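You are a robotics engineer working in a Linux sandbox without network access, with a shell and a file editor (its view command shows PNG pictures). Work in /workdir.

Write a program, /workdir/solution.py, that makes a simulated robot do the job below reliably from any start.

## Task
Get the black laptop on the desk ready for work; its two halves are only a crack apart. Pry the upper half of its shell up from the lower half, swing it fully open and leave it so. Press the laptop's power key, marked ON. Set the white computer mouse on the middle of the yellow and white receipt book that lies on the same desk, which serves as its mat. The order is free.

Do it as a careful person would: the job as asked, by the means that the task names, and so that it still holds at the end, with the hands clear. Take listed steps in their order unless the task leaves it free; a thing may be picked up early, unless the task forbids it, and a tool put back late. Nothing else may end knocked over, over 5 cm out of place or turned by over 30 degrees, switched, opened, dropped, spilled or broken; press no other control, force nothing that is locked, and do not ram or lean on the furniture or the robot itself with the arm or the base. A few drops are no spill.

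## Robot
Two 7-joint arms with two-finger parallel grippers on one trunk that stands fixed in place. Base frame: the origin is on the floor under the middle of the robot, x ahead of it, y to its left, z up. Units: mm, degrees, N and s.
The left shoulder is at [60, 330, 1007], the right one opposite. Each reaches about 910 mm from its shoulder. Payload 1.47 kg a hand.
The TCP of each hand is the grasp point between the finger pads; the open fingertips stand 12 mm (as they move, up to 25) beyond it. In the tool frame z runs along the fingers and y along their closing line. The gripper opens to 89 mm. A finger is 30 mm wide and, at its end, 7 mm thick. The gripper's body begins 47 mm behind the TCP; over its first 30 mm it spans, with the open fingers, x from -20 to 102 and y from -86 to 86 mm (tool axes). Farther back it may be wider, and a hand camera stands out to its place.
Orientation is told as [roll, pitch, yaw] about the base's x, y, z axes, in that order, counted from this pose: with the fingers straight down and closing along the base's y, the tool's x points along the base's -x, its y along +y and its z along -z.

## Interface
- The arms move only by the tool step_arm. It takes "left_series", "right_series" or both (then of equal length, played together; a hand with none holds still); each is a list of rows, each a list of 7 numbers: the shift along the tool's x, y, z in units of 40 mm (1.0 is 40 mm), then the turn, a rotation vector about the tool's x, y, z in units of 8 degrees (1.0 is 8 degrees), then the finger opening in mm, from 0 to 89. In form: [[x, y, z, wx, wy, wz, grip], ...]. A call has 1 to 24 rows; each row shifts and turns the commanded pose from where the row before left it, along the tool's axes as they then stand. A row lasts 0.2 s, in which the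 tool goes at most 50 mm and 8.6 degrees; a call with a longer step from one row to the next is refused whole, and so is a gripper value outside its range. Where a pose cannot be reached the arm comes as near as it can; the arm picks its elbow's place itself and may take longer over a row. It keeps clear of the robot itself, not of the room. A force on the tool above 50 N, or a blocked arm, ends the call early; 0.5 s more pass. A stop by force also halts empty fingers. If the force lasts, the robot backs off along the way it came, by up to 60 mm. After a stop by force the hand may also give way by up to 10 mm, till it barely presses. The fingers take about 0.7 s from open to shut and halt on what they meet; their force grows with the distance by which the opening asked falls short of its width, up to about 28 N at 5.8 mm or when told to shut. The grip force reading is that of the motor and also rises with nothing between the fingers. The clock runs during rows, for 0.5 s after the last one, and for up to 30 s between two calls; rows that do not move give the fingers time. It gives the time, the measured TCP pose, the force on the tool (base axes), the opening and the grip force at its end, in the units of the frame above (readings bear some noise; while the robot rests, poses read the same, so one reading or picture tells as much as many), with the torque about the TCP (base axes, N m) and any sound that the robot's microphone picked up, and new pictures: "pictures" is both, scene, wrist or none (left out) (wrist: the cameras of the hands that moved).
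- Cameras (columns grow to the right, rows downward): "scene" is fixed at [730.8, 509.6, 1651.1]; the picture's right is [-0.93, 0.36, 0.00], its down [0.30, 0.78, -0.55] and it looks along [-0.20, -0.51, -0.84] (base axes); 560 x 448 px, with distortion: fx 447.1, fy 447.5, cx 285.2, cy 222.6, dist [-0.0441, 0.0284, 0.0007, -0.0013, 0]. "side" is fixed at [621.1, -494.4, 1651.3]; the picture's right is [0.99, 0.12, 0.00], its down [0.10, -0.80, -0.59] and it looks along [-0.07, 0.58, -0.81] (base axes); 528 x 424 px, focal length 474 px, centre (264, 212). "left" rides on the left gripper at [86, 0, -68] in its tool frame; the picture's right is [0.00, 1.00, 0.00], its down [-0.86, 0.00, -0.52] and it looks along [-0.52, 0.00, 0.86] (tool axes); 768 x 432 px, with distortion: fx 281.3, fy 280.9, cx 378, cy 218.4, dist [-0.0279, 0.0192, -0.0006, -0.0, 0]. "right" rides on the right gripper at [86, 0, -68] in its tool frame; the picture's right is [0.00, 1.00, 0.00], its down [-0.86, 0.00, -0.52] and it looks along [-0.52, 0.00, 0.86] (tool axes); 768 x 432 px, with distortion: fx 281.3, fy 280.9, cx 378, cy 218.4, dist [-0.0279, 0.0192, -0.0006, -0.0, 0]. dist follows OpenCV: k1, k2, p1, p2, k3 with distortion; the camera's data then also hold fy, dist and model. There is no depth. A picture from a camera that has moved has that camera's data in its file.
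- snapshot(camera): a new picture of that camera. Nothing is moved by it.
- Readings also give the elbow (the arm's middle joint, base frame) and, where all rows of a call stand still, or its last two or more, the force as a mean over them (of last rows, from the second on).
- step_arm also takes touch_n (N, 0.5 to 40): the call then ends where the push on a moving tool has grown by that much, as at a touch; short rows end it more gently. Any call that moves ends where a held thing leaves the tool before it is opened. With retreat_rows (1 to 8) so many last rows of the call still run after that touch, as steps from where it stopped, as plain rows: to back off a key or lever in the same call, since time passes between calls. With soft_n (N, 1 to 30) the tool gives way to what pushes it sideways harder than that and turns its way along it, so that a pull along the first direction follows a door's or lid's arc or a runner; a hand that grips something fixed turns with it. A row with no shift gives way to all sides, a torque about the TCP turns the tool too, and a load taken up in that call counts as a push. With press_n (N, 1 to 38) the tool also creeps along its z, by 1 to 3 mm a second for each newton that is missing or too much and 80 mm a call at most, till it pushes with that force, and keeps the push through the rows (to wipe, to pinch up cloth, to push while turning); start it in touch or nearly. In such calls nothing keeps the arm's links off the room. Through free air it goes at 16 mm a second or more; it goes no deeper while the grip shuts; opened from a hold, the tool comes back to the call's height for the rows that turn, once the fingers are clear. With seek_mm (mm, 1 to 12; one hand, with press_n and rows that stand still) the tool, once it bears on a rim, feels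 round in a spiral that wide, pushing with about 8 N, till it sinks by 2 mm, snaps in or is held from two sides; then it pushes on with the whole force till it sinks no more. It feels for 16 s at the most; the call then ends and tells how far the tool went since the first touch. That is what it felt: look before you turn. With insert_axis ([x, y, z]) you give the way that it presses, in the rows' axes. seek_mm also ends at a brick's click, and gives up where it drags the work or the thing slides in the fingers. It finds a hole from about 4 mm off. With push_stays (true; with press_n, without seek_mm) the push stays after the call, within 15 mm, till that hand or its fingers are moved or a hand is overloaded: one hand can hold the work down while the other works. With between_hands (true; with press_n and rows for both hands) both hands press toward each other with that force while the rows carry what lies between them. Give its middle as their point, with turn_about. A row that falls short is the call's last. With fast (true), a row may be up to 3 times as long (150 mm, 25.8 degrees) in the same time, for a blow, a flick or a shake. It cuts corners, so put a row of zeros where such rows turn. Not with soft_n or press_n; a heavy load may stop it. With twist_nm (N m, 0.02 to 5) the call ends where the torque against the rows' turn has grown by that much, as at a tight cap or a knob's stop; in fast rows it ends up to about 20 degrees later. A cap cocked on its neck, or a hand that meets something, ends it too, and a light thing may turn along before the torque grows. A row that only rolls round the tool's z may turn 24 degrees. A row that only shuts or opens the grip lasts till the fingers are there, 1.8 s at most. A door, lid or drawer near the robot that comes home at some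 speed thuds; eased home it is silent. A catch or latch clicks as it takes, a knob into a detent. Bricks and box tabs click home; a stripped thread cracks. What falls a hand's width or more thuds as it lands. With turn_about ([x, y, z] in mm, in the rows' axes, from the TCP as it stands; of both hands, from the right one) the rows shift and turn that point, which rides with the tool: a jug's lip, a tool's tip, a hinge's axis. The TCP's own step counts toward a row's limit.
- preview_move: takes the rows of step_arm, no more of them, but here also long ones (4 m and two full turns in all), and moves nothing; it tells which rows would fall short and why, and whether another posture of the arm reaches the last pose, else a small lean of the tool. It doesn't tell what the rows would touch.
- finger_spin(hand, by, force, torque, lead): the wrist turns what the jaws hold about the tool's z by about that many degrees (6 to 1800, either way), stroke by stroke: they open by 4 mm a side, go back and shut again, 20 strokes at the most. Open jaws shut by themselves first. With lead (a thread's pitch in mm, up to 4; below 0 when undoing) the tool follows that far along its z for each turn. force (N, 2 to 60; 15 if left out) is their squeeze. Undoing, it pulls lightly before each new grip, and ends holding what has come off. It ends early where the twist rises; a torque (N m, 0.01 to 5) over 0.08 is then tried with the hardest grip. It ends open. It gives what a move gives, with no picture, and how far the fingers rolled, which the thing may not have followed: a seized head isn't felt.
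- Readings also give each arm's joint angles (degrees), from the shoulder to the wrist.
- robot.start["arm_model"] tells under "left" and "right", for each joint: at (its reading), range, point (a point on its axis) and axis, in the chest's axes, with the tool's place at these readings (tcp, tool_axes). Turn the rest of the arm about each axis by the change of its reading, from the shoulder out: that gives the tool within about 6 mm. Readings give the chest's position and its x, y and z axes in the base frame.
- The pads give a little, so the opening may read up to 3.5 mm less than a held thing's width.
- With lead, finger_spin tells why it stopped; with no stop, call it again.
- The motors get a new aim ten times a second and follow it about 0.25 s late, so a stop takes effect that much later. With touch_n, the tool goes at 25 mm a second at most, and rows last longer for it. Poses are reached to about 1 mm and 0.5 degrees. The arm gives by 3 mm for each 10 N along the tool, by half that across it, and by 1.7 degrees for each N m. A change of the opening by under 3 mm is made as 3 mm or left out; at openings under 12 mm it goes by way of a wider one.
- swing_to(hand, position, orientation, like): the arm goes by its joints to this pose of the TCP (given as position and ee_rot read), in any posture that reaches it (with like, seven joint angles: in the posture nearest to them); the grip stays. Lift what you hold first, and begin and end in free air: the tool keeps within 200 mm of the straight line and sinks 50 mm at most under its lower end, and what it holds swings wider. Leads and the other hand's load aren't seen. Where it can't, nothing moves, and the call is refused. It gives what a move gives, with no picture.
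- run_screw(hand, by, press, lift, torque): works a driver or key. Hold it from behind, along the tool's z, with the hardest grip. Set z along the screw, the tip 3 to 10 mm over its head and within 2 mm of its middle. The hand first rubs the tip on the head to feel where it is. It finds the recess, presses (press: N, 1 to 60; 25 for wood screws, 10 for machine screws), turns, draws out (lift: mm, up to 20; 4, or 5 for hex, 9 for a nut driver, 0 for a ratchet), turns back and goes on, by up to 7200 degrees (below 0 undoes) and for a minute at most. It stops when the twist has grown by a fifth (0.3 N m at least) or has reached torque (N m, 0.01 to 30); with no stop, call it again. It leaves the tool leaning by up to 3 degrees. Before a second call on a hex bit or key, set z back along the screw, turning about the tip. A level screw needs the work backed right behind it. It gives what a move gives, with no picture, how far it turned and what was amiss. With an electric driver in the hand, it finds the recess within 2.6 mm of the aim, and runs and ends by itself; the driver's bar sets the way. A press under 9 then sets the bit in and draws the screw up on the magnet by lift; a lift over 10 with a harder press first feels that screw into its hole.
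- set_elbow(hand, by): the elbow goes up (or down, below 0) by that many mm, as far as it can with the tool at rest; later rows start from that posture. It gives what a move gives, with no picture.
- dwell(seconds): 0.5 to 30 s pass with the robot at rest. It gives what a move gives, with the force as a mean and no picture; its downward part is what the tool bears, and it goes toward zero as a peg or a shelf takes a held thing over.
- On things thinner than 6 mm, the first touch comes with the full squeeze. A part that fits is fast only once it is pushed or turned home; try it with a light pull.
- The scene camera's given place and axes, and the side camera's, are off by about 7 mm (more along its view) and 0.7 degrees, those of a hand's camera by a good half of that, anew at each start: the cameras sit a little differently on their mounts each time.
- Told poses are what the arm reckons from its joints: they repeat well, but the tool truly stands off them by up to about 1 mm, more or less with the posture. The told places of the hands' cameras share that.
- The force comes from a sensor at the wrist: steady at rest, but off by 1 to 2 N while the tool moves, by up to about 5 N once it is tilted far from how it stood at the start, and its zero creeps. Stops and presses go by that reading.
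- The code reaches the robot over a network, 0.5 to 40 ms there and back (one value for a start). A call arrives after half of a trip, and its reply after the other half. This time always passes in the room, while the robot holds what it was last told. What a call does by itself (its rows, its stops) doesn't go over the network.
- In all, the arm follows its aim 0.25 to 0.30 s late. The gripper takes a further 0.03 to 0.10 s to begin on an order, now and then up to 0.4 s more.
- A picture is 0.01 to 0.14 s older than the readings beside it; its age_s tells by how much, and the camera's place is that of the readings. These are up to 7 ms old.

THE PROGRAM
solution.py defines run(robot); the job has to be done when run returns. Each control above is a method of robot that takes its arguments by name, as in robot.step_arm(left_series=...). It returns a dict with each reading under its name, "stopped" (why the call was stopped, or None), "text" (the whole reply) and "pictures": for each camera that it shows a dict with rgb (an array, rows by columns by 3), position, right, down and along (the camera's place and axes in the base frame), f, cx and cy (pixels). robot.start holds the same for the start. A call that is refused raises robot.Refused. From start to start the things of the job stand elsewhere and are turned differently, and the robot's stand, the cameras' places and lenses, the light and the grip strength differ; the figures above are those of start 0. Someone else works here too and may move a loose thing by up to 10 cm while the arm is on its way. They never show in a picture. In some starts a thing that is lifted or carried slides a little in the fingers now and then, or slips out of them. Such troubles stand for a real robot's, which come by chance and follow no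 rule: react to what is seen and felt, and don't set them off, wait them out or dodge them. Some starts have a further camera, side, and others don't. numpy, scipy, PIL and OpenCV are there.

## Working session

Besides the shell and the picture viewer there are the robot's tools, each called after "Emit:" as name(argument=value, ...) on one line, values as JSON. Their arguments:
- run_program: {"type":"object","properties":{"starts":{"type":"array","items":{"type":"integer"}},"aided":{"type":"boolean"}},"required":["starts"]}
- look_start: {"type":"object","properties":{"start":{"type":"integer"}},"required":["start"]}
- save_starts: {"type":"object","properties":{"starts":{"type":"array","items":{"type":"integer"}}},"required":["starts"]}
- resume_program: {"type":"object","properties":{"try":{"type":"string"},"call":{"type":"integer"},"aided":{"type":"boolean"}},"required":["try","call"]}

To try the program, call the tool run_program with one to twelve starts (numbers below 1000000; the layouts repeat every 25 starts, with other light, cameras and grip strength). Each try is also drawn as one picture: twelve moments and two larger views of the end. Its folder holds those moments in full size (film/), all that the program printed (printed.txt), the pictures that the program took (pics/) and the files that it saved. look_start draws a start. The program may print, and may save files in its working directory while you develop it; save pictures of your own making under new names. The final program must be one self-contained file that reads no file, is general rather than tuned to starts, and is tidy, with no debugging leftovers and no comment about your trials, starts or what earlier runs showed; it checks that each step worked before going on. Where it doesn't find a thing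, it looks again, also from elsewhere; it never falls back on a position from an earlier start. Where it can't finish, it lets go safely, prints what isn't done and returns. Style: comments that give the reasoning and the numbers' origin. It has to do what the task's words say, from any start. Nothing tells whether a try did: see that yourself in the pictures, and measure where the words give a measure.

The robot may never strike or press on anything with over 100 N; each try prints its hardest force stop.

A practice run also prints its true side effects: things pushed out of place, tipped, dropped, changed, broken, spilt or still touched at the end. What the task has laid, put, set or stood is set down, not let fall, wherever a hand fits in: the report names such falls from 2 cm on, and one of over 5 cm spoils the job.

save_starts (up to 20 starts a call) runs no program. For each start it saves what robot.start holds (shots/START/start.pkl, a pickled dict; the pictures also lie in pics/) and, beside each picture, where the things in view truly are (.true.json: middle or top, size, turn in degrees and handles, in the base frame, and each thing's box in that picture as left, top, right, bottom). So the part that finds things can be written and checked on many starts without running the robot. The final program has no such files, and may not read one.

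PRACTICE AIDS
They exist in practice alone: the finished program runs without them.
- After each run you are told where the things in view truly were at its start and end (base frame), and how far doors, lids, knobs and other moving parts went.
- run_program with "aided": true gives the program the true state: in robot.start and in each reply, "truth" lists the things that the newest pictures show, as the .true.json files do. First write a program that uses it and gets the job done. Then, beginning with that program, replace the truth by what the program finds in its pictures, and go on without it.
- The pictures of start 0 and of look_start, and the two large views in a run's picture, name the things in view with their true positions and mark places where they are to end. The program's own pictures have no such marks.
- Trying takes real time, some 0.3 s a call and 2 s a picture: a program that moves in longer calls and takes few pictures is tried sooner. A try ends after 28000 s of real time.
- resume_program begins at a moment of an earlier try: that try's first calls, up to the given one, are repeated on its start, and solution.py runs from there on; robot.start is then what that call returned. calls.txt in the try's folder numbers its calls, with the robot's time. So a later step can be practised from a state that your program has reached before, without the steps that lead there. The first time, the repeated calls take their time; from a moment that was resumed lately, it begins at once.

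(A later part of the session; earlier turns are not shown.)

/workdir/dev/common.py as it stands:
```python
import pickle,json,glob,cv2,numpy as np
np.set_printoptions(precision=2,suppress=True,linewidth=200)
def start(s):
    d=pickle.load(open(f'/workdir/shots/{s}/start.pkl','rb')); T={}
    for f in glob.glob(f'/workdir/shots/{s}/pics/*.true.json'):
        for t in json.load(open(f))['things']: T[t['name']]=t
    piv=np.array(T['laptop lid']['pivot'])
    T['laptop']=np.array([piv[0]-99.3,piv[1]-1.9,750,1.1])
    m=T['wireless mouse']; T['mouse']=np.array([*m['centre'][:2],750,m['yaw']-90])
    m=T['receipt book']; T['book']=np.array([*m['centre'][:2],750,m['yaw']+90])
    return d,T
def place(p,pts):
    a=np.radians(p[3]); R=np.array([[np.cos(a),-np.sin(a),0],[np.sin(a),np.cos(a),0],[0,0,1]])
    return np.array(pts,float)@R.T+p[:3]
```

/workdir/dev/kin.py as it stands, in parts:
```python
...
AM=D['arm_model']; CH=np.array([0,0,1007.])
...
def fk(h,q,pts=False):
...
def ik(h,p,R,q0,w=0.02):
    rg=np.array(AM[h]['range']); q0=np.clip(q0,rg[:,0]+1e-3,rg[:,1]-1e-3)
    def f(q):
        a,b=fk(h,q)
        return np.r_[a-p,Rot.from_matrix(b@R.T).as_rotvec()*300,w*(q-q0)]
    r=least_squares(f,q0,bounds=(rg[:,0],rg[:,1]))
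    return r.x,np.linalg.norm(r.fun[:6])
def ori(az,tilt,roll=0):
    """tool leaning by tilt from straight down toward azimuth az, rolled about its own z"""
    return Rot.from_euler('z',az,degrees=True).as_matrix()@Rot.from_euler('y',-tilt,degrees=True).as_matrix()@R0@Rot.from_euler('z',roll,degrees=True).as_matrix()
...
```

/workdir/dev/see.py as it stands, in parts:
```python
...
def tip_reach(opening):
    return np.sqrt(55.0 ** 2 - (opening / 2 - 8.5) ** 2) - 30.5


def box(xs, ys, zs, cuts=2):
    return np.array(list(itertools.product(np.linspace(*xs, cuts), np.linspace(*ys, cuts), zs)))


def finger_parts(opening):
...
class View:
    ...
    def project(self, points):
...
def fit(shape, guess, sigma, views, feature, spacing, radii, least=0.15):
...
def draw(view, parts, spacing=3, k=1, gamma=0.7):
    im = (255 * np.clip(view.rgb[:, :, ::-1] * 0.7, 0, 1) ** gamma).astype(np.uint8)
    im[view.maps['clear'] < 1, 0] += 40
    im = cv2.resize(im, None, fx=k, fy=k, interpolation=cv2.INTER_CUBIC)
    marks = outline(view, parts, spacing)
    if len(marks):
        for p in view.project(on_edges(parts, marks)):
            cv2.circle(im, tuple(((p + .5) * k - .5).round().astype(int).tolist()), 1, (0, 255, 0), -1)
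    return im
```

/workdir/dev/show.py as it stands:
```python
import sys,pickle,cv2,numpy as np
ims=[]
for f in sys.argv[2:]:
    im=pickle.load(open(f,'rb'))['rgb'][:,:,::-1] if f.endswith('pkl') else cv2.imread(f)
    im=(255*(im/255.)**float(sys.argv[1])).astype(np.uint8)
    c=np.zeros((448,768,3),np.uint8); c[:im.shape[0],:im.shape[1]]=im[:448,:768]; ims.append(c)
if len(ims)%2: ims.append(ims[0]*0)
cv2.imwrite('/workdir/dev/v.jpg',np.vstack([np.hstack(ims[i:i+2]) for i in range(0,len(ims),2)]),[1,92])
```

View /workdir/dev/v.jpg

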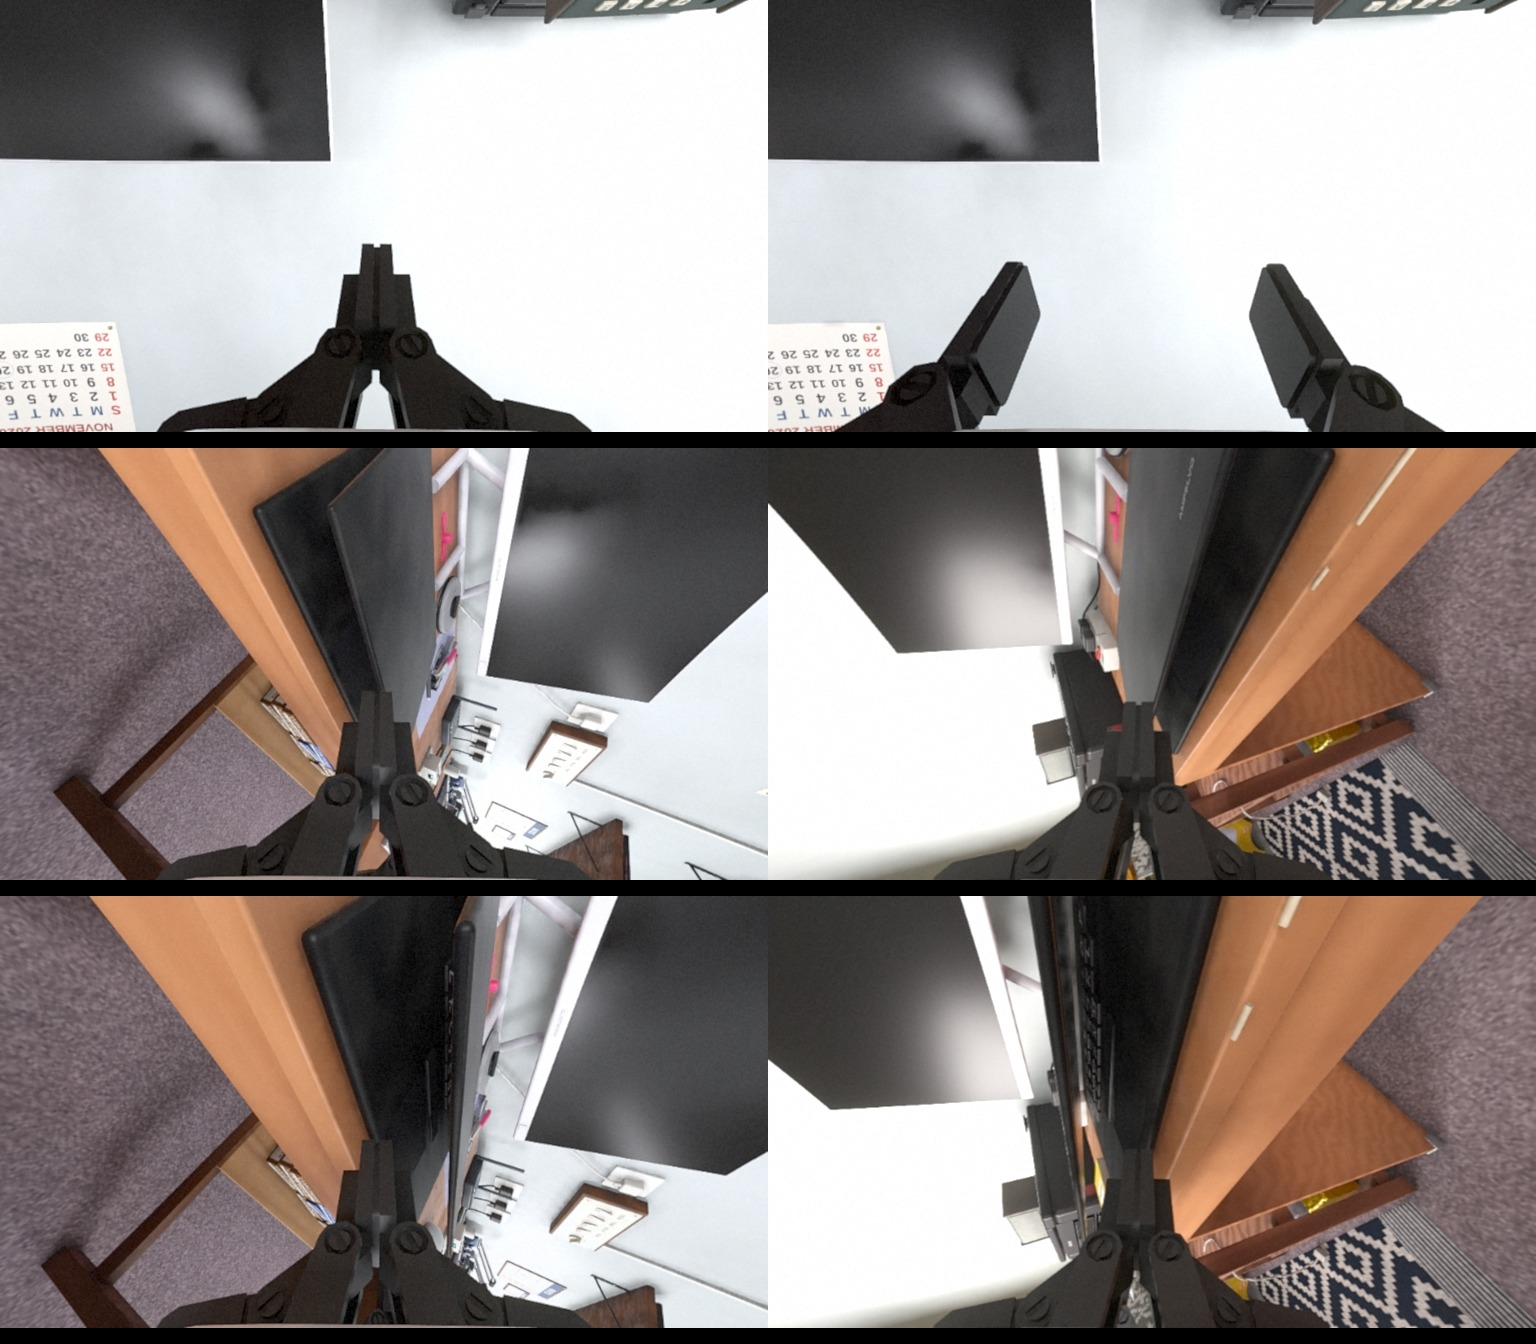

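View /workdir/start0/pics/000_scene.png

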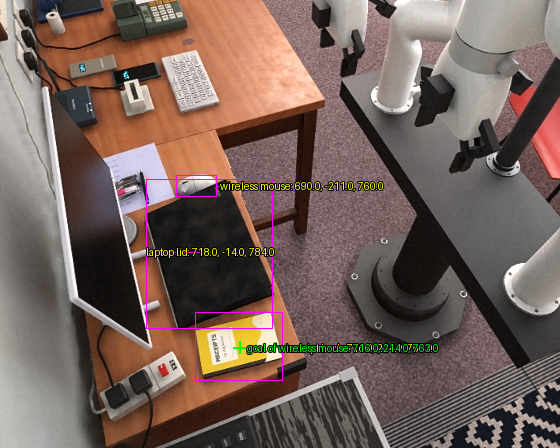

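```bash
cd /workdir; F=runs/005_start0; python dev/show.py 0.6 $F/k0.pkl $F/k1.pkl $F/k2.pkl $F/m0.pkl; cat dev/e3.py; cat dev/e2.py; python - <<'E'
import sys; sys.path.insert(0,'dev')
from common import *
for s in range(25):
    d,T=start(s); L,M,B=T['laptop'],T['mouse'],T['book']
    print(s,L[:2].round(),M[[0,1,3]].round(),B[[0,1,3]].round(),'R>book %.0f L>mouse %.0f R>mouse %.0f'%(np.hypot(B[0]-60,B[1]+330),np.hypot(M[0]-60,M[1]-330),np.hypot(M[0]-60,M[1]+330)),list(d['pictures']))
E
```

```text
def run(robot):
    b=Bot(robot); key=np.array([821.,-125,762])
    def up(R): return -R[:,1] if R[2,1]<0 else R[:,1]
    R=ori(5,40,-90)
    p=key-25*R[:,2]+6*up(R)
    b.go('right',[(p+[-40,0,60],R)],0,tag='pre')
    b.snap('right','k0')
    b.go('right',[(p+[0,0,10],R)],0,tag='over')
    b.snap('right','k1'); b.snap('side','k1s')
    b.go('right',[(p+[0,0,4],R)],0,tag='over')
    for i in range(14):
        r=b.note(robot.step_arm(right_series=[[*map(float,R.T@[0,0,-0.7]/40),0,0,0,0]]+[[0]*7]*2)); b.show('right',str(i))
        extra=[l for l in r['text'].split('\n') if not l.startswith(('left','right','chest','clock'))]; print(extra,[k for k in r if not k.startswith(('left','right','chest','clock'))])
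        b.snap('right','tmp'); print(b.truth.get('laptop power key',{}).get('now'))
        if r['right_contact_force'][2]>20: break
    b.snap('right','k2')
    b.go('right',[(p+[0,0,10],R),(p+[-80,0,80],R)],0,tag='off')
    b.snap('right','k3'); b.snap('side','k3s'); b.snap('scene','k3c')
    m=np.array([690.,-211,750]); R=ori(-5,0,180)
    b.swing('right',m+[-30,0,150],R,[10,45,0,90,0,45,10],'m')
    b.go('right',[(m+[0,0,90],R)],89,tag='above'); b.snap('right','m0')
    b.go('right',[(m+[0,0,22],R)],80,tag='down',touch_n=5); b.snap('right','m1')
    for g in (70,66,62,58,54,50):
        b.go('right',[b.pose('right')],g,tag=f'g{g}')
    b.snap('right','m2')
    b.go('right',[(m+[0,0,42],R)],tag='lift'); b.snap('right','m3'); b.snap('side','m3s'); print(b.truth['wireless mouse'],b.truth['left mouse button'])
    b.go('right',[(m+[0,0,10],R)],tag='set',touch_n=3); 
    b.go('right',[b.pose('right')],80,tag='open')
    b.go('right',[(m+[0,0,100],R)],tag='up'); b.snap('right','m4'); print(b.truth['wireless mouse'])
def run(robot):
    b=Bot(robot); lid=b.truth['laptop lid']; piv=np.array(lid['pivot']); print(lid)
    def up(R): return -R[:,1] if R[2,1]<0 else R[:,1]
    RL=ori(-12,60,90); RR=ori(12,60,-90)
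    y=piv[1]-65
    def way(r,a,t):
        R=ori(12,t,-90)
        return np.array([piv[0]-r*np.cos(np.radians(a)),y,piv[2]+r*np.sin(np.radians(a))])-25*R[:,2]-6*up(R),R
    p,_=way(193,6.5,60)
    hold=np.array([piv[0]-195,piv[1]+90,762])-25*RL[:,2]+6*up(RL)
    b.note(robot.step_arm(left_series=[[0,0,0,0,0,0,0]],right_series=[[0,0,0,0,0,0,0]])); b.grip={'left':0,'right':0}
    b.swing('right',p+[-60,0,100],RR,[34,22,0,148,17,-50,86],'pre')
    b.swing('left',hold+[-60,0,100],RL,[34,22,0,148,17,-50,86],'pre')
    b.go('left',[(hold+[-40,0,8],RL)],tag='front')
    b.snap('left','front_l')
    b.go('left',[(hold+[0,0,8],RL)],tag='in',touch_n=5)
    r=b.go('left',[(hold+[0,0,-8],RL)],tag='down',touch_n=5,mm=2); print(r['text'])
    r=b.note(robot.step_arm(left_series=[[0,0,0,0,0,0,0]]*6,press_n=15,push_stays=True,insert_axis=[float(v) for v in RL.T@[0,0,-1]])); print(r['text']); b.show('left','press')
    b.go('right',[(p+[-40,0,0],RR)],tag='front')
    b.snap('right','front_r'); b.snap('side','front_s')
    r=b.go('right',[(p,RR)],tag='in',touch_n=5,mm=8)
    b.show('left','')
    tilt=lambda a:60+15*a/90
    for a0 in range(6,86,10):
        r=b.go('right',[way(193,a,tilt(a)) for a in np.arange(a0+2,a0+11,2)],tag=f'a{a0+10}')
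        b.show('left','   '); b.lid()
        if r['stopped']: return
    for i in range(6):
        a=88+2*i
        r=b.go('right',[way(193,a,tilt(a))],tag=f'a{a}',touch_n=10)
        b.show('left','   '); b.lid()
        if r['stopped']: break
    b.snap('right','end_r'); b.snap('left','end_l')
    b.go('right',[(b.pose('right')[0]+[-150,-30,0],b.pose('right')[1])],tag='back')
    b.go('left',[(hold+[-10,0,30],RL),(hold+[-100,50,150],RL)],tag='back')
    b.lid()
    b.go('right',[(piv+[-130,-60,120],ori(12,50,-180))],89,tag='look')
    b.snap('right','open'); b.snap('side','open_s'); b.snap('scene','open_c')
    b.go('right',[(piv+[-70,-90,60],ori(12,50,-180))],89,tag='look')
    b.snap('right','open2')
    for k,v in b.truth.items(): print(v)
0 [720. -14.] [ 690. -211.   -5.] [716. 214.  -6.] R>book 852 L>mouse 830 R>mouse 641 ['scene', 'right', 'left', 'side']
1 [670. -14.] [ 605. -292.  -82.] [610. 248.  -4.] R>book 798 L>mouse 827 R>mouse 546 ['scene', 'right', 'left', 'side']
2 [670. -14.] [ 649. -271. -147.] [616. 213.  -4.] R>book 777 L>mouse 841 R>mouse 592 ['scene', 'right', 'left', 'side']
3 [720. -64.] [ 677. -317.  -38.] [686. 189. 154.] R>book 813 L>mouse 894 R>mouse 617 ['scene', 'right', 'left', 'side']
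4 [720. -14.] [ 691. -264.   58.] [710. 235.  90.] R>book 861 L>mouse 867 R>mouse 634 ['scene', 'right', 'left', 'side']
5 [720. -14.] [ 660. -265. -102.] [710. 235.  90.] R>book 861 L>mouse 845 R>mouse 604 ['scene', 'right', 'left', 'side']
6 [670. -14.] [ 637. -274. -180.] [660. 235.  90.] R>book 824 L>mouse 835 R>mouse 580 ['scene', 'right', 'left', 'side']
7 [670. -14.] [ 619. -357.    1.] [684. 251. 183.] R>book 853 L>mouse 886 R>mouse 560 ['scene', 'right', 'left', 'side']
8 [670. -14.] [ 650. -257.   54.] [660. 235.  90.] R>book 824 L>mouse 832 R>mouse 594 ['scene', 'right', 'left', 'side']
9 [720.  36.] [ 656. -211.   64.] [694. 291.  -3.] R>book 887 L>mouse 805 R>mouse 608 ['scene', 'right', 'left', 'side']
10 [720. -14.] [ 627. -359.   42.] [710. 235.  90.] R>book 861 L>mouse 892 R>mouse 568 ['scene', 'right', 'left', 'side']
11 [670. -14.] [ 593. -238.   -1.] [660. 235.  90.] R>book 824 L>mouse 779 R>mouse 541 ['scene', 'right', 'left', 'side']
12 [720.  36.] [ 628. -214.  -87.] [687. 272. -13.] R>book 869 L>mouse 786 R>mouse 580 ['scene', 'right', 'left', 'side']
13 [720.  36.] [ 664. -236. -173.] [673. 283. 175.] R>book 867 L>mouse 828 R>mouse 611 ['scene', 'right', 'left', 'side']
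14 [670. -14.] [ 626. -218.   20.] [633. 243. 168.] R>book 810 L>mouse 788 R>mouse 577 ['scene', 'right', 'left', 'side']
15 [720. -64.] [ 687. -384. -232.] [710. 185.  90.] R>book 829 L>mouse 950 R>mouse 629 ['scene', 'right', 'left', 'side']
16 [720. -14.] [ 693. -307. -173.] [678. 245.   2.] R>book 844 L>mouse 898 R>mouse 633 ['scene', 'right', 'left', 'side']
17 [720. -14.] [ 617. -351. -107.] [677. 216.  -3.] R>book 824 L>mouse 880 R>mouse 557 ['scene', 'right', 'left', 'side']
18 [720. -14.] [ 672. -309.  -54.] [703. 217.   2.] R>book 844 L>mouse 885 R>mouse 612 ['scene', 'right', 'left', 'side']
19 [670. -14.] [ 575. -296. -266.] [660. 235.  90.] R>book 824 L>mouse 811 R>mouse 516 ['scene', 'right', 'left', 'side']
20 [670.  36.] [ 601. -254.   50.] [631. 286. 166.] R>book 840 L>mouse 796 R>mouse 546 ['scene', 'right', 'left', 'side']
21 [670.  36.] [ 585. -159.   -1.] [660. 285.  90.] R>book 859 L>mouse 717 R>mouse 552 ['scene', 'right', 'left', 'side']
22 [720. -14.] [ 701. -323. -233.] [710. 235.  90.] R>book 861 L>mouse 915 R>mouse 641 ['scene', 'right', 'left', 'side']
23 [720.  36.] [ 645. -284.   -5.] [710. 285.  90.] R>book 895 L>mouse 848 R>mouse 587 ['scene', 'right', 'left', 'side']
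24 [670.  36.] [ 585. -205.   50.] [674. 288. -12.] R>book 871 L>mouse 750 R>mouse 540 ['scene', 'right', 'left', 'side']
```

View /workdir/dev/v.jpg

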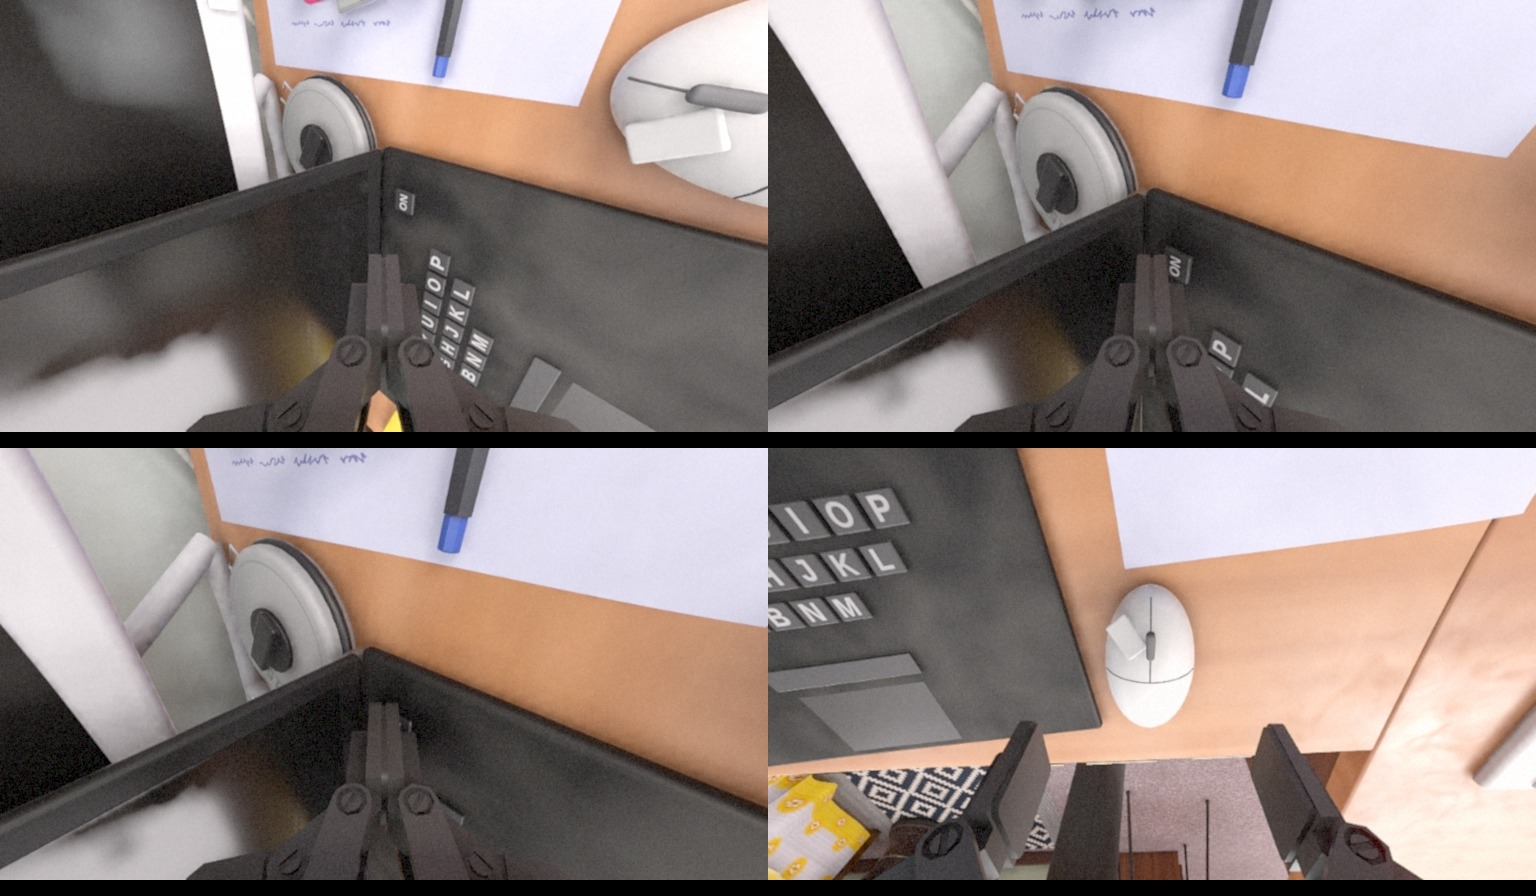

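```bash
cd /workdir; cat > dev/t_f.py <<'E'
import sys; sys.path.insert(0,'dev')
from common import *; import see; from see import *
N=np.array([[0,1,0],[-.8559,0,-.5171],[-.5171,0,.8559]]); C=np.array([86.3,0,-67.])
def shape(p,w=88.9):
    R=Rotation.from_rotvec(p[3:6],degrees=True).as_matrix()
    return [(V-C)@R.T+C+p[:3] for V in finger_parts(w)]
knuck=[box((-20,25),(s*30,s*75),(-45,-19)) for s in(1,-1)]
res=[];ims=[]
for s in (1,3,8):
    for h in 'lr':
        pic=pickle.load(open(f'runs/006_start{s}/wall89_{h}.pkl','rb'))
        v=View(pic,C,N,knuck)
        p,q,n,sp=fit(shape,np.zeros(6),[2.5]*3+[.3]*3,[v],'dark',1.5,(7,5,3,2,1),0.1)
        res.append(p); print(s,h,p,round(q,2),n,sp)
        im=draw(v,shape(p),1.5,4)
        c=v.project(np.array([[0,-48,0.],[0,48,0.]])+p[:3])*4
        if len(ims)<6:
          for u in c.astype(int): ims.append(im[1000:1700,u[0]-220:u[0]+220])
print(np.median(res,0),np.std(res,0))
cv2.imwrite('dev/v.jpg',np.hstack(ims[:4]))
E
python dev/t_f.py
```

```text
1 l [ 4.18 -0.78  2.23 -0.25  0.11  0.2 ] 0.78 93 [0.34 0.59 0.42 0.19 0.27 0.22]
1 r [-3.37 -3.27  4.22 -0.18  0.04  0.21] 0.85 89 [0.37 0.61 0.44 0.2  0.28 0.23]
3 l [-2.28  4.1   3.69 -0.15  0.01 -0.07] 0.81 88 [0.34 0.59 0.41 0.19 0.27 0.22]
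3 r [ 1.32 -1.64 -0.06 -0.16 -0.02  0.17] 0.85 81 [0.36 0.61 0.44 0.19 0.28 0.23]
8 l [-1.34 -0.03  7.33  0.24  0.07 -0.21] 0.75 100 [0.36 0.59 0.45 0.2  0.28 0.22]
8 r [ 7.15  0.16 -5.83  0.08 -0.01  0.02] 0.85 73 [0.35 0.63 0.42 0.19 0.28 0.23]
[-0.01 -0.4   2.96 -0.16  0.02  0.1 ] [3.73 2.25 4.12 0.17 0.04 0.16]
```

View /workdir/dev/v.jpg

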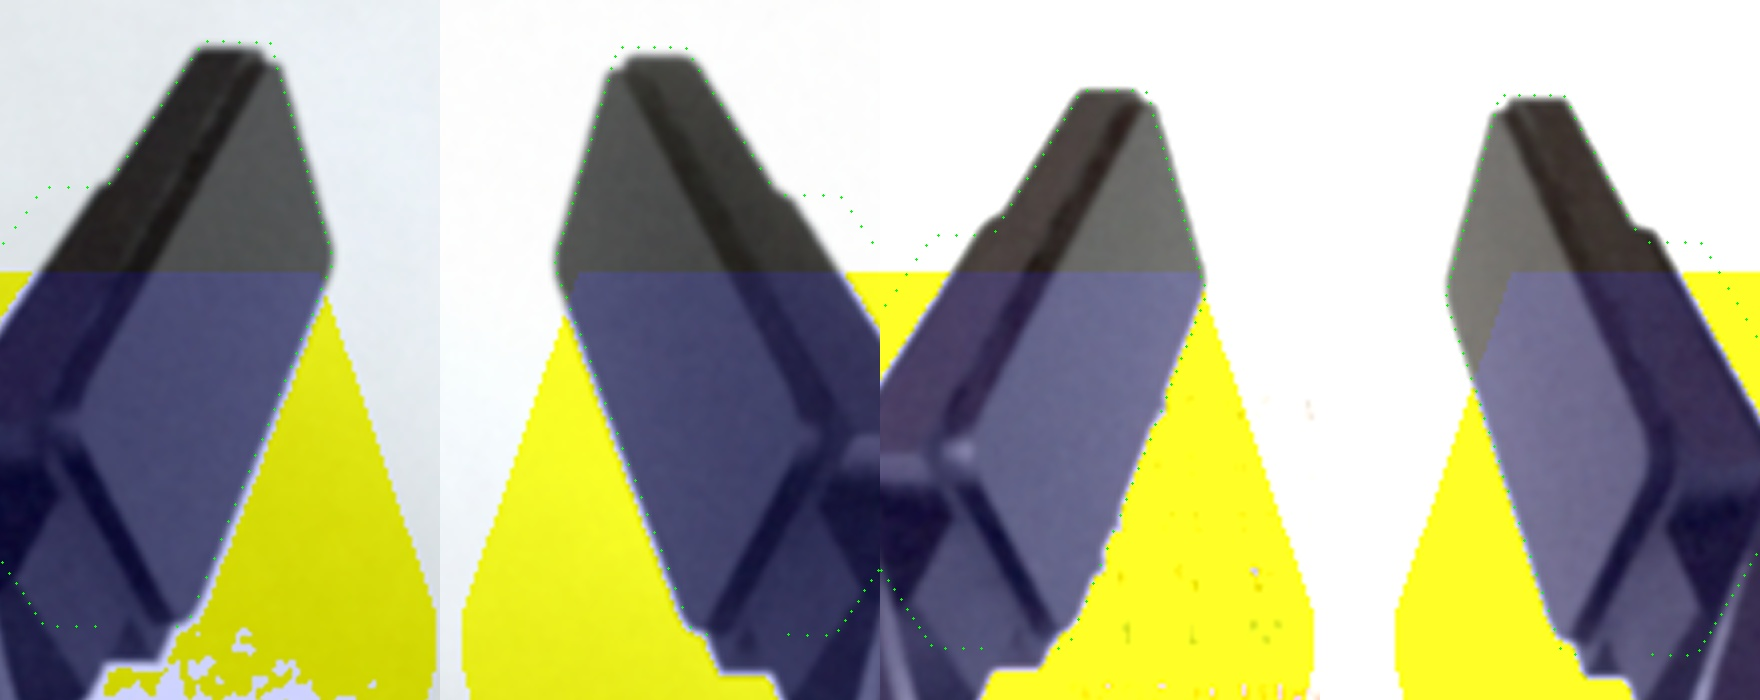

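```bash
cd /workdir; cat > dev/t_f2.py <<'E'
import sys; sys.path.insert(0,'dev')
from common import *; import see; from see import *
N=np.array([[0,1,0],[-.8559,0,-.5171],[-.5171,0,.8559]]); C=np.array([86.3,0,-67.])
def parts(w,d):
    tip,inner=tip_reach(w),w/2; out=[]
    for side in ([1,1,1],[1,-1,1]):
        out+=[box((-d[0],d[0]),(inner+d[6],inner+d[1]),(tip-d[7],tip))*side, box((-d[2],d[2]),(inner+3,inner+d[3]),(tip-36,tip-d[4]))*side,
              box((-d[0]+d[5],d[0]-d[5]),(inner,inner+2),(tip-d[7]+d[5],tip-d[5]))*side]
    return out
def shape(p,w=88.9):
    R=Rotation.from_rotvec(p[3:6],degrees=True).as_matrix()
    return [(V-C)@R.T+C+p[:3] for V in parts(w,p[6:])]
knuck=[box((-12,14),(s*48,s*85),(-60,-27)) for s in(1,-1)]+[box((-20,20),(-60,60),(-50,-32))]
res=[];ims=[]
d0=[15,6.3,10,11.3,18,.5,1.5,36]
for s in (1,3,8):
    for h in 'lr':
        pic=pickle.load(open(f'runs/006_start{s}/wall89_{h}.pkl','rb'))
        v=View(pic,C,N,knuck)
        p,q,n,sp=fit(shape,np.r_[np.zeros(6),d0],[3]*3+[.3]*3+[.3,.5,3,.01,2,.5,.3,2],[v],'dark',1.0,(8,5,3,2,1,1),0.1)
        res.append(p); print(s,h,p,round(q,2),n)
        im=draw(v,shape(p),1.,4)
        c=v.project(np.array([[0,-48,0.],[0,48,0.]])+p[:3])*4
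        if len(ims)<6:
          for u in c.astype(int): ims.append(im[1000:1700,u[0]-220:u[0]+220])
print(np.mean(res,0),np.std(res,0))
cv2.imwrite('dev/v.jpg',np.hstack(ims[:4]))
E
sed -i "s/im\[view.maps\['clear'\] < 1, 0\] += 40/im[view.maps['clear'] < 1, 0] = im[view.maps['clear'] < 1, 0] \/\/ 2 + 100/" dev/see.py; python dev/t_f2.py
```

```text
1 l [ 3.91 -0.81  2.25 -0.28  0.06  0.2  14.8   6.75  9.98 11.3  17.31 -0.03  1.52 36.  ] 0.95 216
1 r [-3.07 -3.15  4.51 -0.2   0.03  0.32 14.54  6.38  9.54 11.3  17.99  0.33  1.51 36.  ] 0.93 210
3 l [-2.91  4.08  3.53 -0.2  -0.02 -0.01 14.78  6.96 10.58 11.3  17.99 -0.13  1.5  36.  ] 0.94 208
3 r [ 1.02 -1.57  0.2  -0.2  -0.07  0.27 14.52  6.95 10.12 11.3  17.96  0.29  1.51 36.  ] 0.98 197
8 l [-1.87 -0.08  7.15  0.24  0.04 -0.26 14.76  6.86 10.38 11.3  18.24 -0.19  1.5  36.  ] 0.85 234
8 r [ 6.9   0.25 -5.34  0.15 -0.13  0.01 14.45  7.12  9.9  11.3  18.    0.39  1.51 36.  ] 1.0 185
[ 0.67 -0.22  2.05 -0.08 -0.02  0.09 14.64  6.84 10.08 11.3  17.91  0.11  1.51 36.  ] [3.71 2.22 3.92 0.2  0.07 0.2  0.14 0.23 0.34 0.   0.29 0.23 0.01 0.  ]
```

View /workdir/dev/v.jpg

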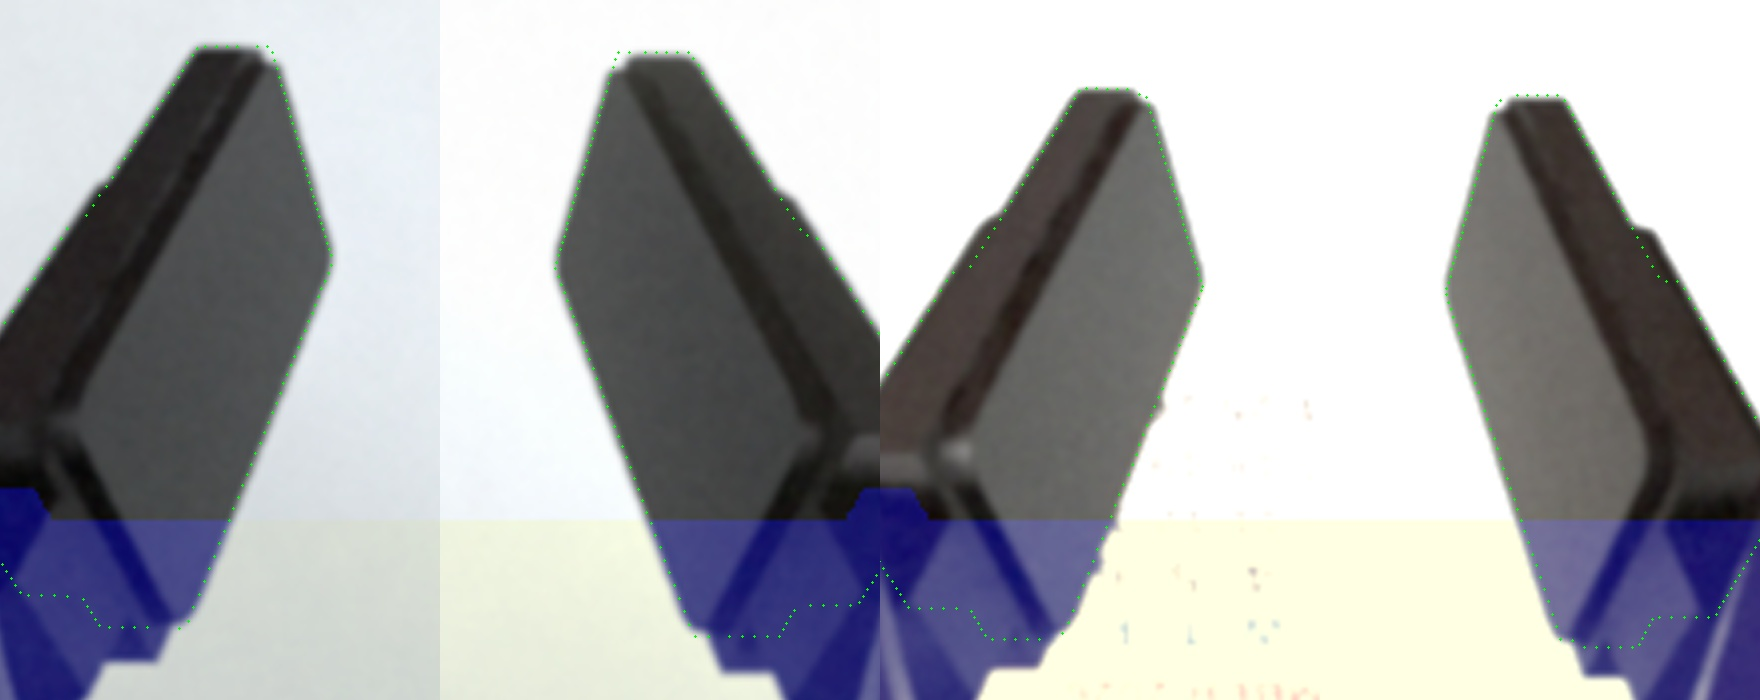

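```bash
cd /workdir; python - <<'E'
import sys; sys.path.insert(0,'dev')
from kin import *
np.set_printoptions(precision=0,suppress=True,linewidth=200)
def show(h,p,R,q0):
    q,e=ik(h,np.array(p,float),R,np.array(q0,float)); P=fk(h,q,True)[2]; print(h,p,q,round(e,1),'elbow',P[3],'wrist',P[5])
for h,s in(('right',-1),('left',1)):
    show(h,[520,190*s,960],ori(-10*s,40,180),[15,0,0,110,0,20,0])
    show(h,[450,430*s,1000],ori(0,40,180),[0,0,0,110,0,20,0])
    show(h,[690,200*s,775],ori(-10*s,0,180),[10,45,0,90,0,45,10])
    show(h,[690,200*s,775],ori(-10*s,40,180),[10,45,0,90,0,45,10])
    show(h,[630,-210*s,775],ori(-45*s,40,180),[45,60,0,60,0,20,0])
    show(h,[800,125*s,785],ori(0,40,90*s),[20,40,0,110,0,-10,90])
print(AM['left']['range'])
E
grep -h "stopped\|heard" runs/004_start0/printed.txt runs/005_start0/printed.txt | cut -c1-250 | sort | uniq | head; grep -h -o "[a-z][^]]*$" runs/004_start0/printed.txt runs/005_start0/printed.txt | cut -c1-200 | sort | uniq -c | sort -rn | head -12; cat shots/0/pics/*scene.true.json | tr -d ' \n' | cut -c1-1800
```

```text
right [520, -190, 960] [ -1. -15.  17. 152. -10.   3.  17.] 0.0 elbow [  32. -314. 1303.] wrist [ 313. -249. 1102.]
right [450, -430, 1000] [ -0. -39. -18. 161.   1.  18. -20.] 0.0 elbow [ -87. -346. 1265.] wrist [ 237. -405. 1143.]
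right [690, -200, 775] [10. 47.  2. 81. -2. 52.  3.] 0.0 elbow [ 305. -284. 1170.] wrist [ 616. -217. 1022.]
right [690, -200, 775] [ 15.  39.  -4. 119.  -2. -18.   5.] 0.0 elbow [ 278. -274. 1202.] wrist [ 478. -244.  915.]
right [630, 210, 775] [42. 59.  2. 78. -1.  3. -2.] 0.0 elbow [ 266. -143. 1113.] wrist [475.  59. 915.]
right [800, -125, 785] [ 33.  57. -21.  83.   6.   5. 111.] 0.0 elbow [ 299. -198. 1125.] wrist [ 587. -153.  929.]
left [520, 190, 960] [ -1. -15.  17. 152. -10.   3.  17.] 0.0 elbow [  32.  314. 1303.] wrist [ 313.  249. 1102.]
left [450, 430, 1000] [ -0. -39. -18. 161.   1.  18. -20.] 0.0 elbow [ -87.  346. 1265.] wrist [ 237.  405. 1143.]
left [690, 200, 775] [10. 47.  2. 81. -2. 52.  3.] 0.0 elbow [ 305.  284. 1170.] wrist [ 616.  217. 1022.]
left [690, 200, 775] [ 15.  39.  -4. 119.  -2. -18.   5.] 0.0 elbow [ 278.  274. 1202.] wrist [478. 245. 915.]
left [630, -210, 775] [42. 59.  2. 78. -1.  3. -2.] 0.0 elbow [ 266.  143. 1113.] wrist [475. -59. 915.]
left [800, 125, 785] [ 33.  57. -21.  83.   6.   5. 111.] 0.0 elbow [ 299.  198. 1125.] wrist [587. 153. 928.]
[[-175.0, 175.0], [-116.0, 118.0], [-175.0, 175.0], [-3.0, 181.0], [-175.0, 175.0], [-95.0, 178.0], [-175.0, 175.0]]
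['heard: click'] ['stopped', 'text', 'heard', 'truth', 'pictures']
[] ['stopped', 'text', 'truth', 'pictures']
down left t 16.8 [605.8, 81.7, 779.4] err [ 0.  -0.2  7.7] 0.4 F [0.7, 1.8, -1.0] T [-0.16, -0.16, -0.18] op 0.0 23.0 q [ 38.  47.  -5. 128.  22. -54.  91.] el [ 260.  180. 1169.] stopped in row 7 (left hand): the force on the tool changed by as much
set right t 88.2 [690.1, -210.8, 775.2] err [ 0.1  0.2 15.2] 0.4 F [-0.2, 0.0, 0.4] T [0.01, -0.01, -0.02] op 55.7 17.5 q [11. 46. -1. 82.  1. 52. 15.] el [ 303. -283. 1172.] stopped in row 1 (right hand): the force on the tool changed by as much as 
stopped in row 7 (left hand): the force on the tool changed by as much as was asked; the commanded pose now lies on the row's line, as far along as the tool got
     70 one
      2 stopped in row 7 (left hand): the force on the tool changed by as much as was asked; the commanded pose now lies on the row's line, as far along as the tool got
      2 right_opening: 0.0
      2 left_opening: 0.0
      1 stopped in row 1 (right hand): the force on the tool changed by as much as was asked; the commanded pose now lies on the row's line, as far along as the tool got
      1 right_finger_force: 23.1
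      1 right_finger_force: 22.9
      1 lies_open': 1.0}
      1 left_still pressing with: 15
      1 left_finger_force: 23.0
      1 left_finger_force: 22.4
      1 clock: 18.5
{"time_s":0.0,"things":[{"name":"laptoplid","centre":[718.0,-14.0,784.0],"handles":[[616.0,-16.0,802.0]],"moves":"turns","axis":[-0.02,1.0,0.0],"pivot":[819.0,-12.0,764.0],"now":10.0,"shut_open":[0.0,95.0],"box":[146,179,272,328]},{"name":"wirelessmouse","centre":[690.0,-211.0,760.0],"size":[44.0,72.0,20.0],"yaw":85.0,"tilt":0,"foot_top_z":[750.0,770.0],"box":[176,175,216,196]},{"name":"receiptbook","centre":[716.0,214.0,755.0],"size":[100.0,160.0,10.0],"yaw":-96.0,"tilt":0,"foot_top_z":[750.0,760.0],"box":[195,312,282,380]}]}
```

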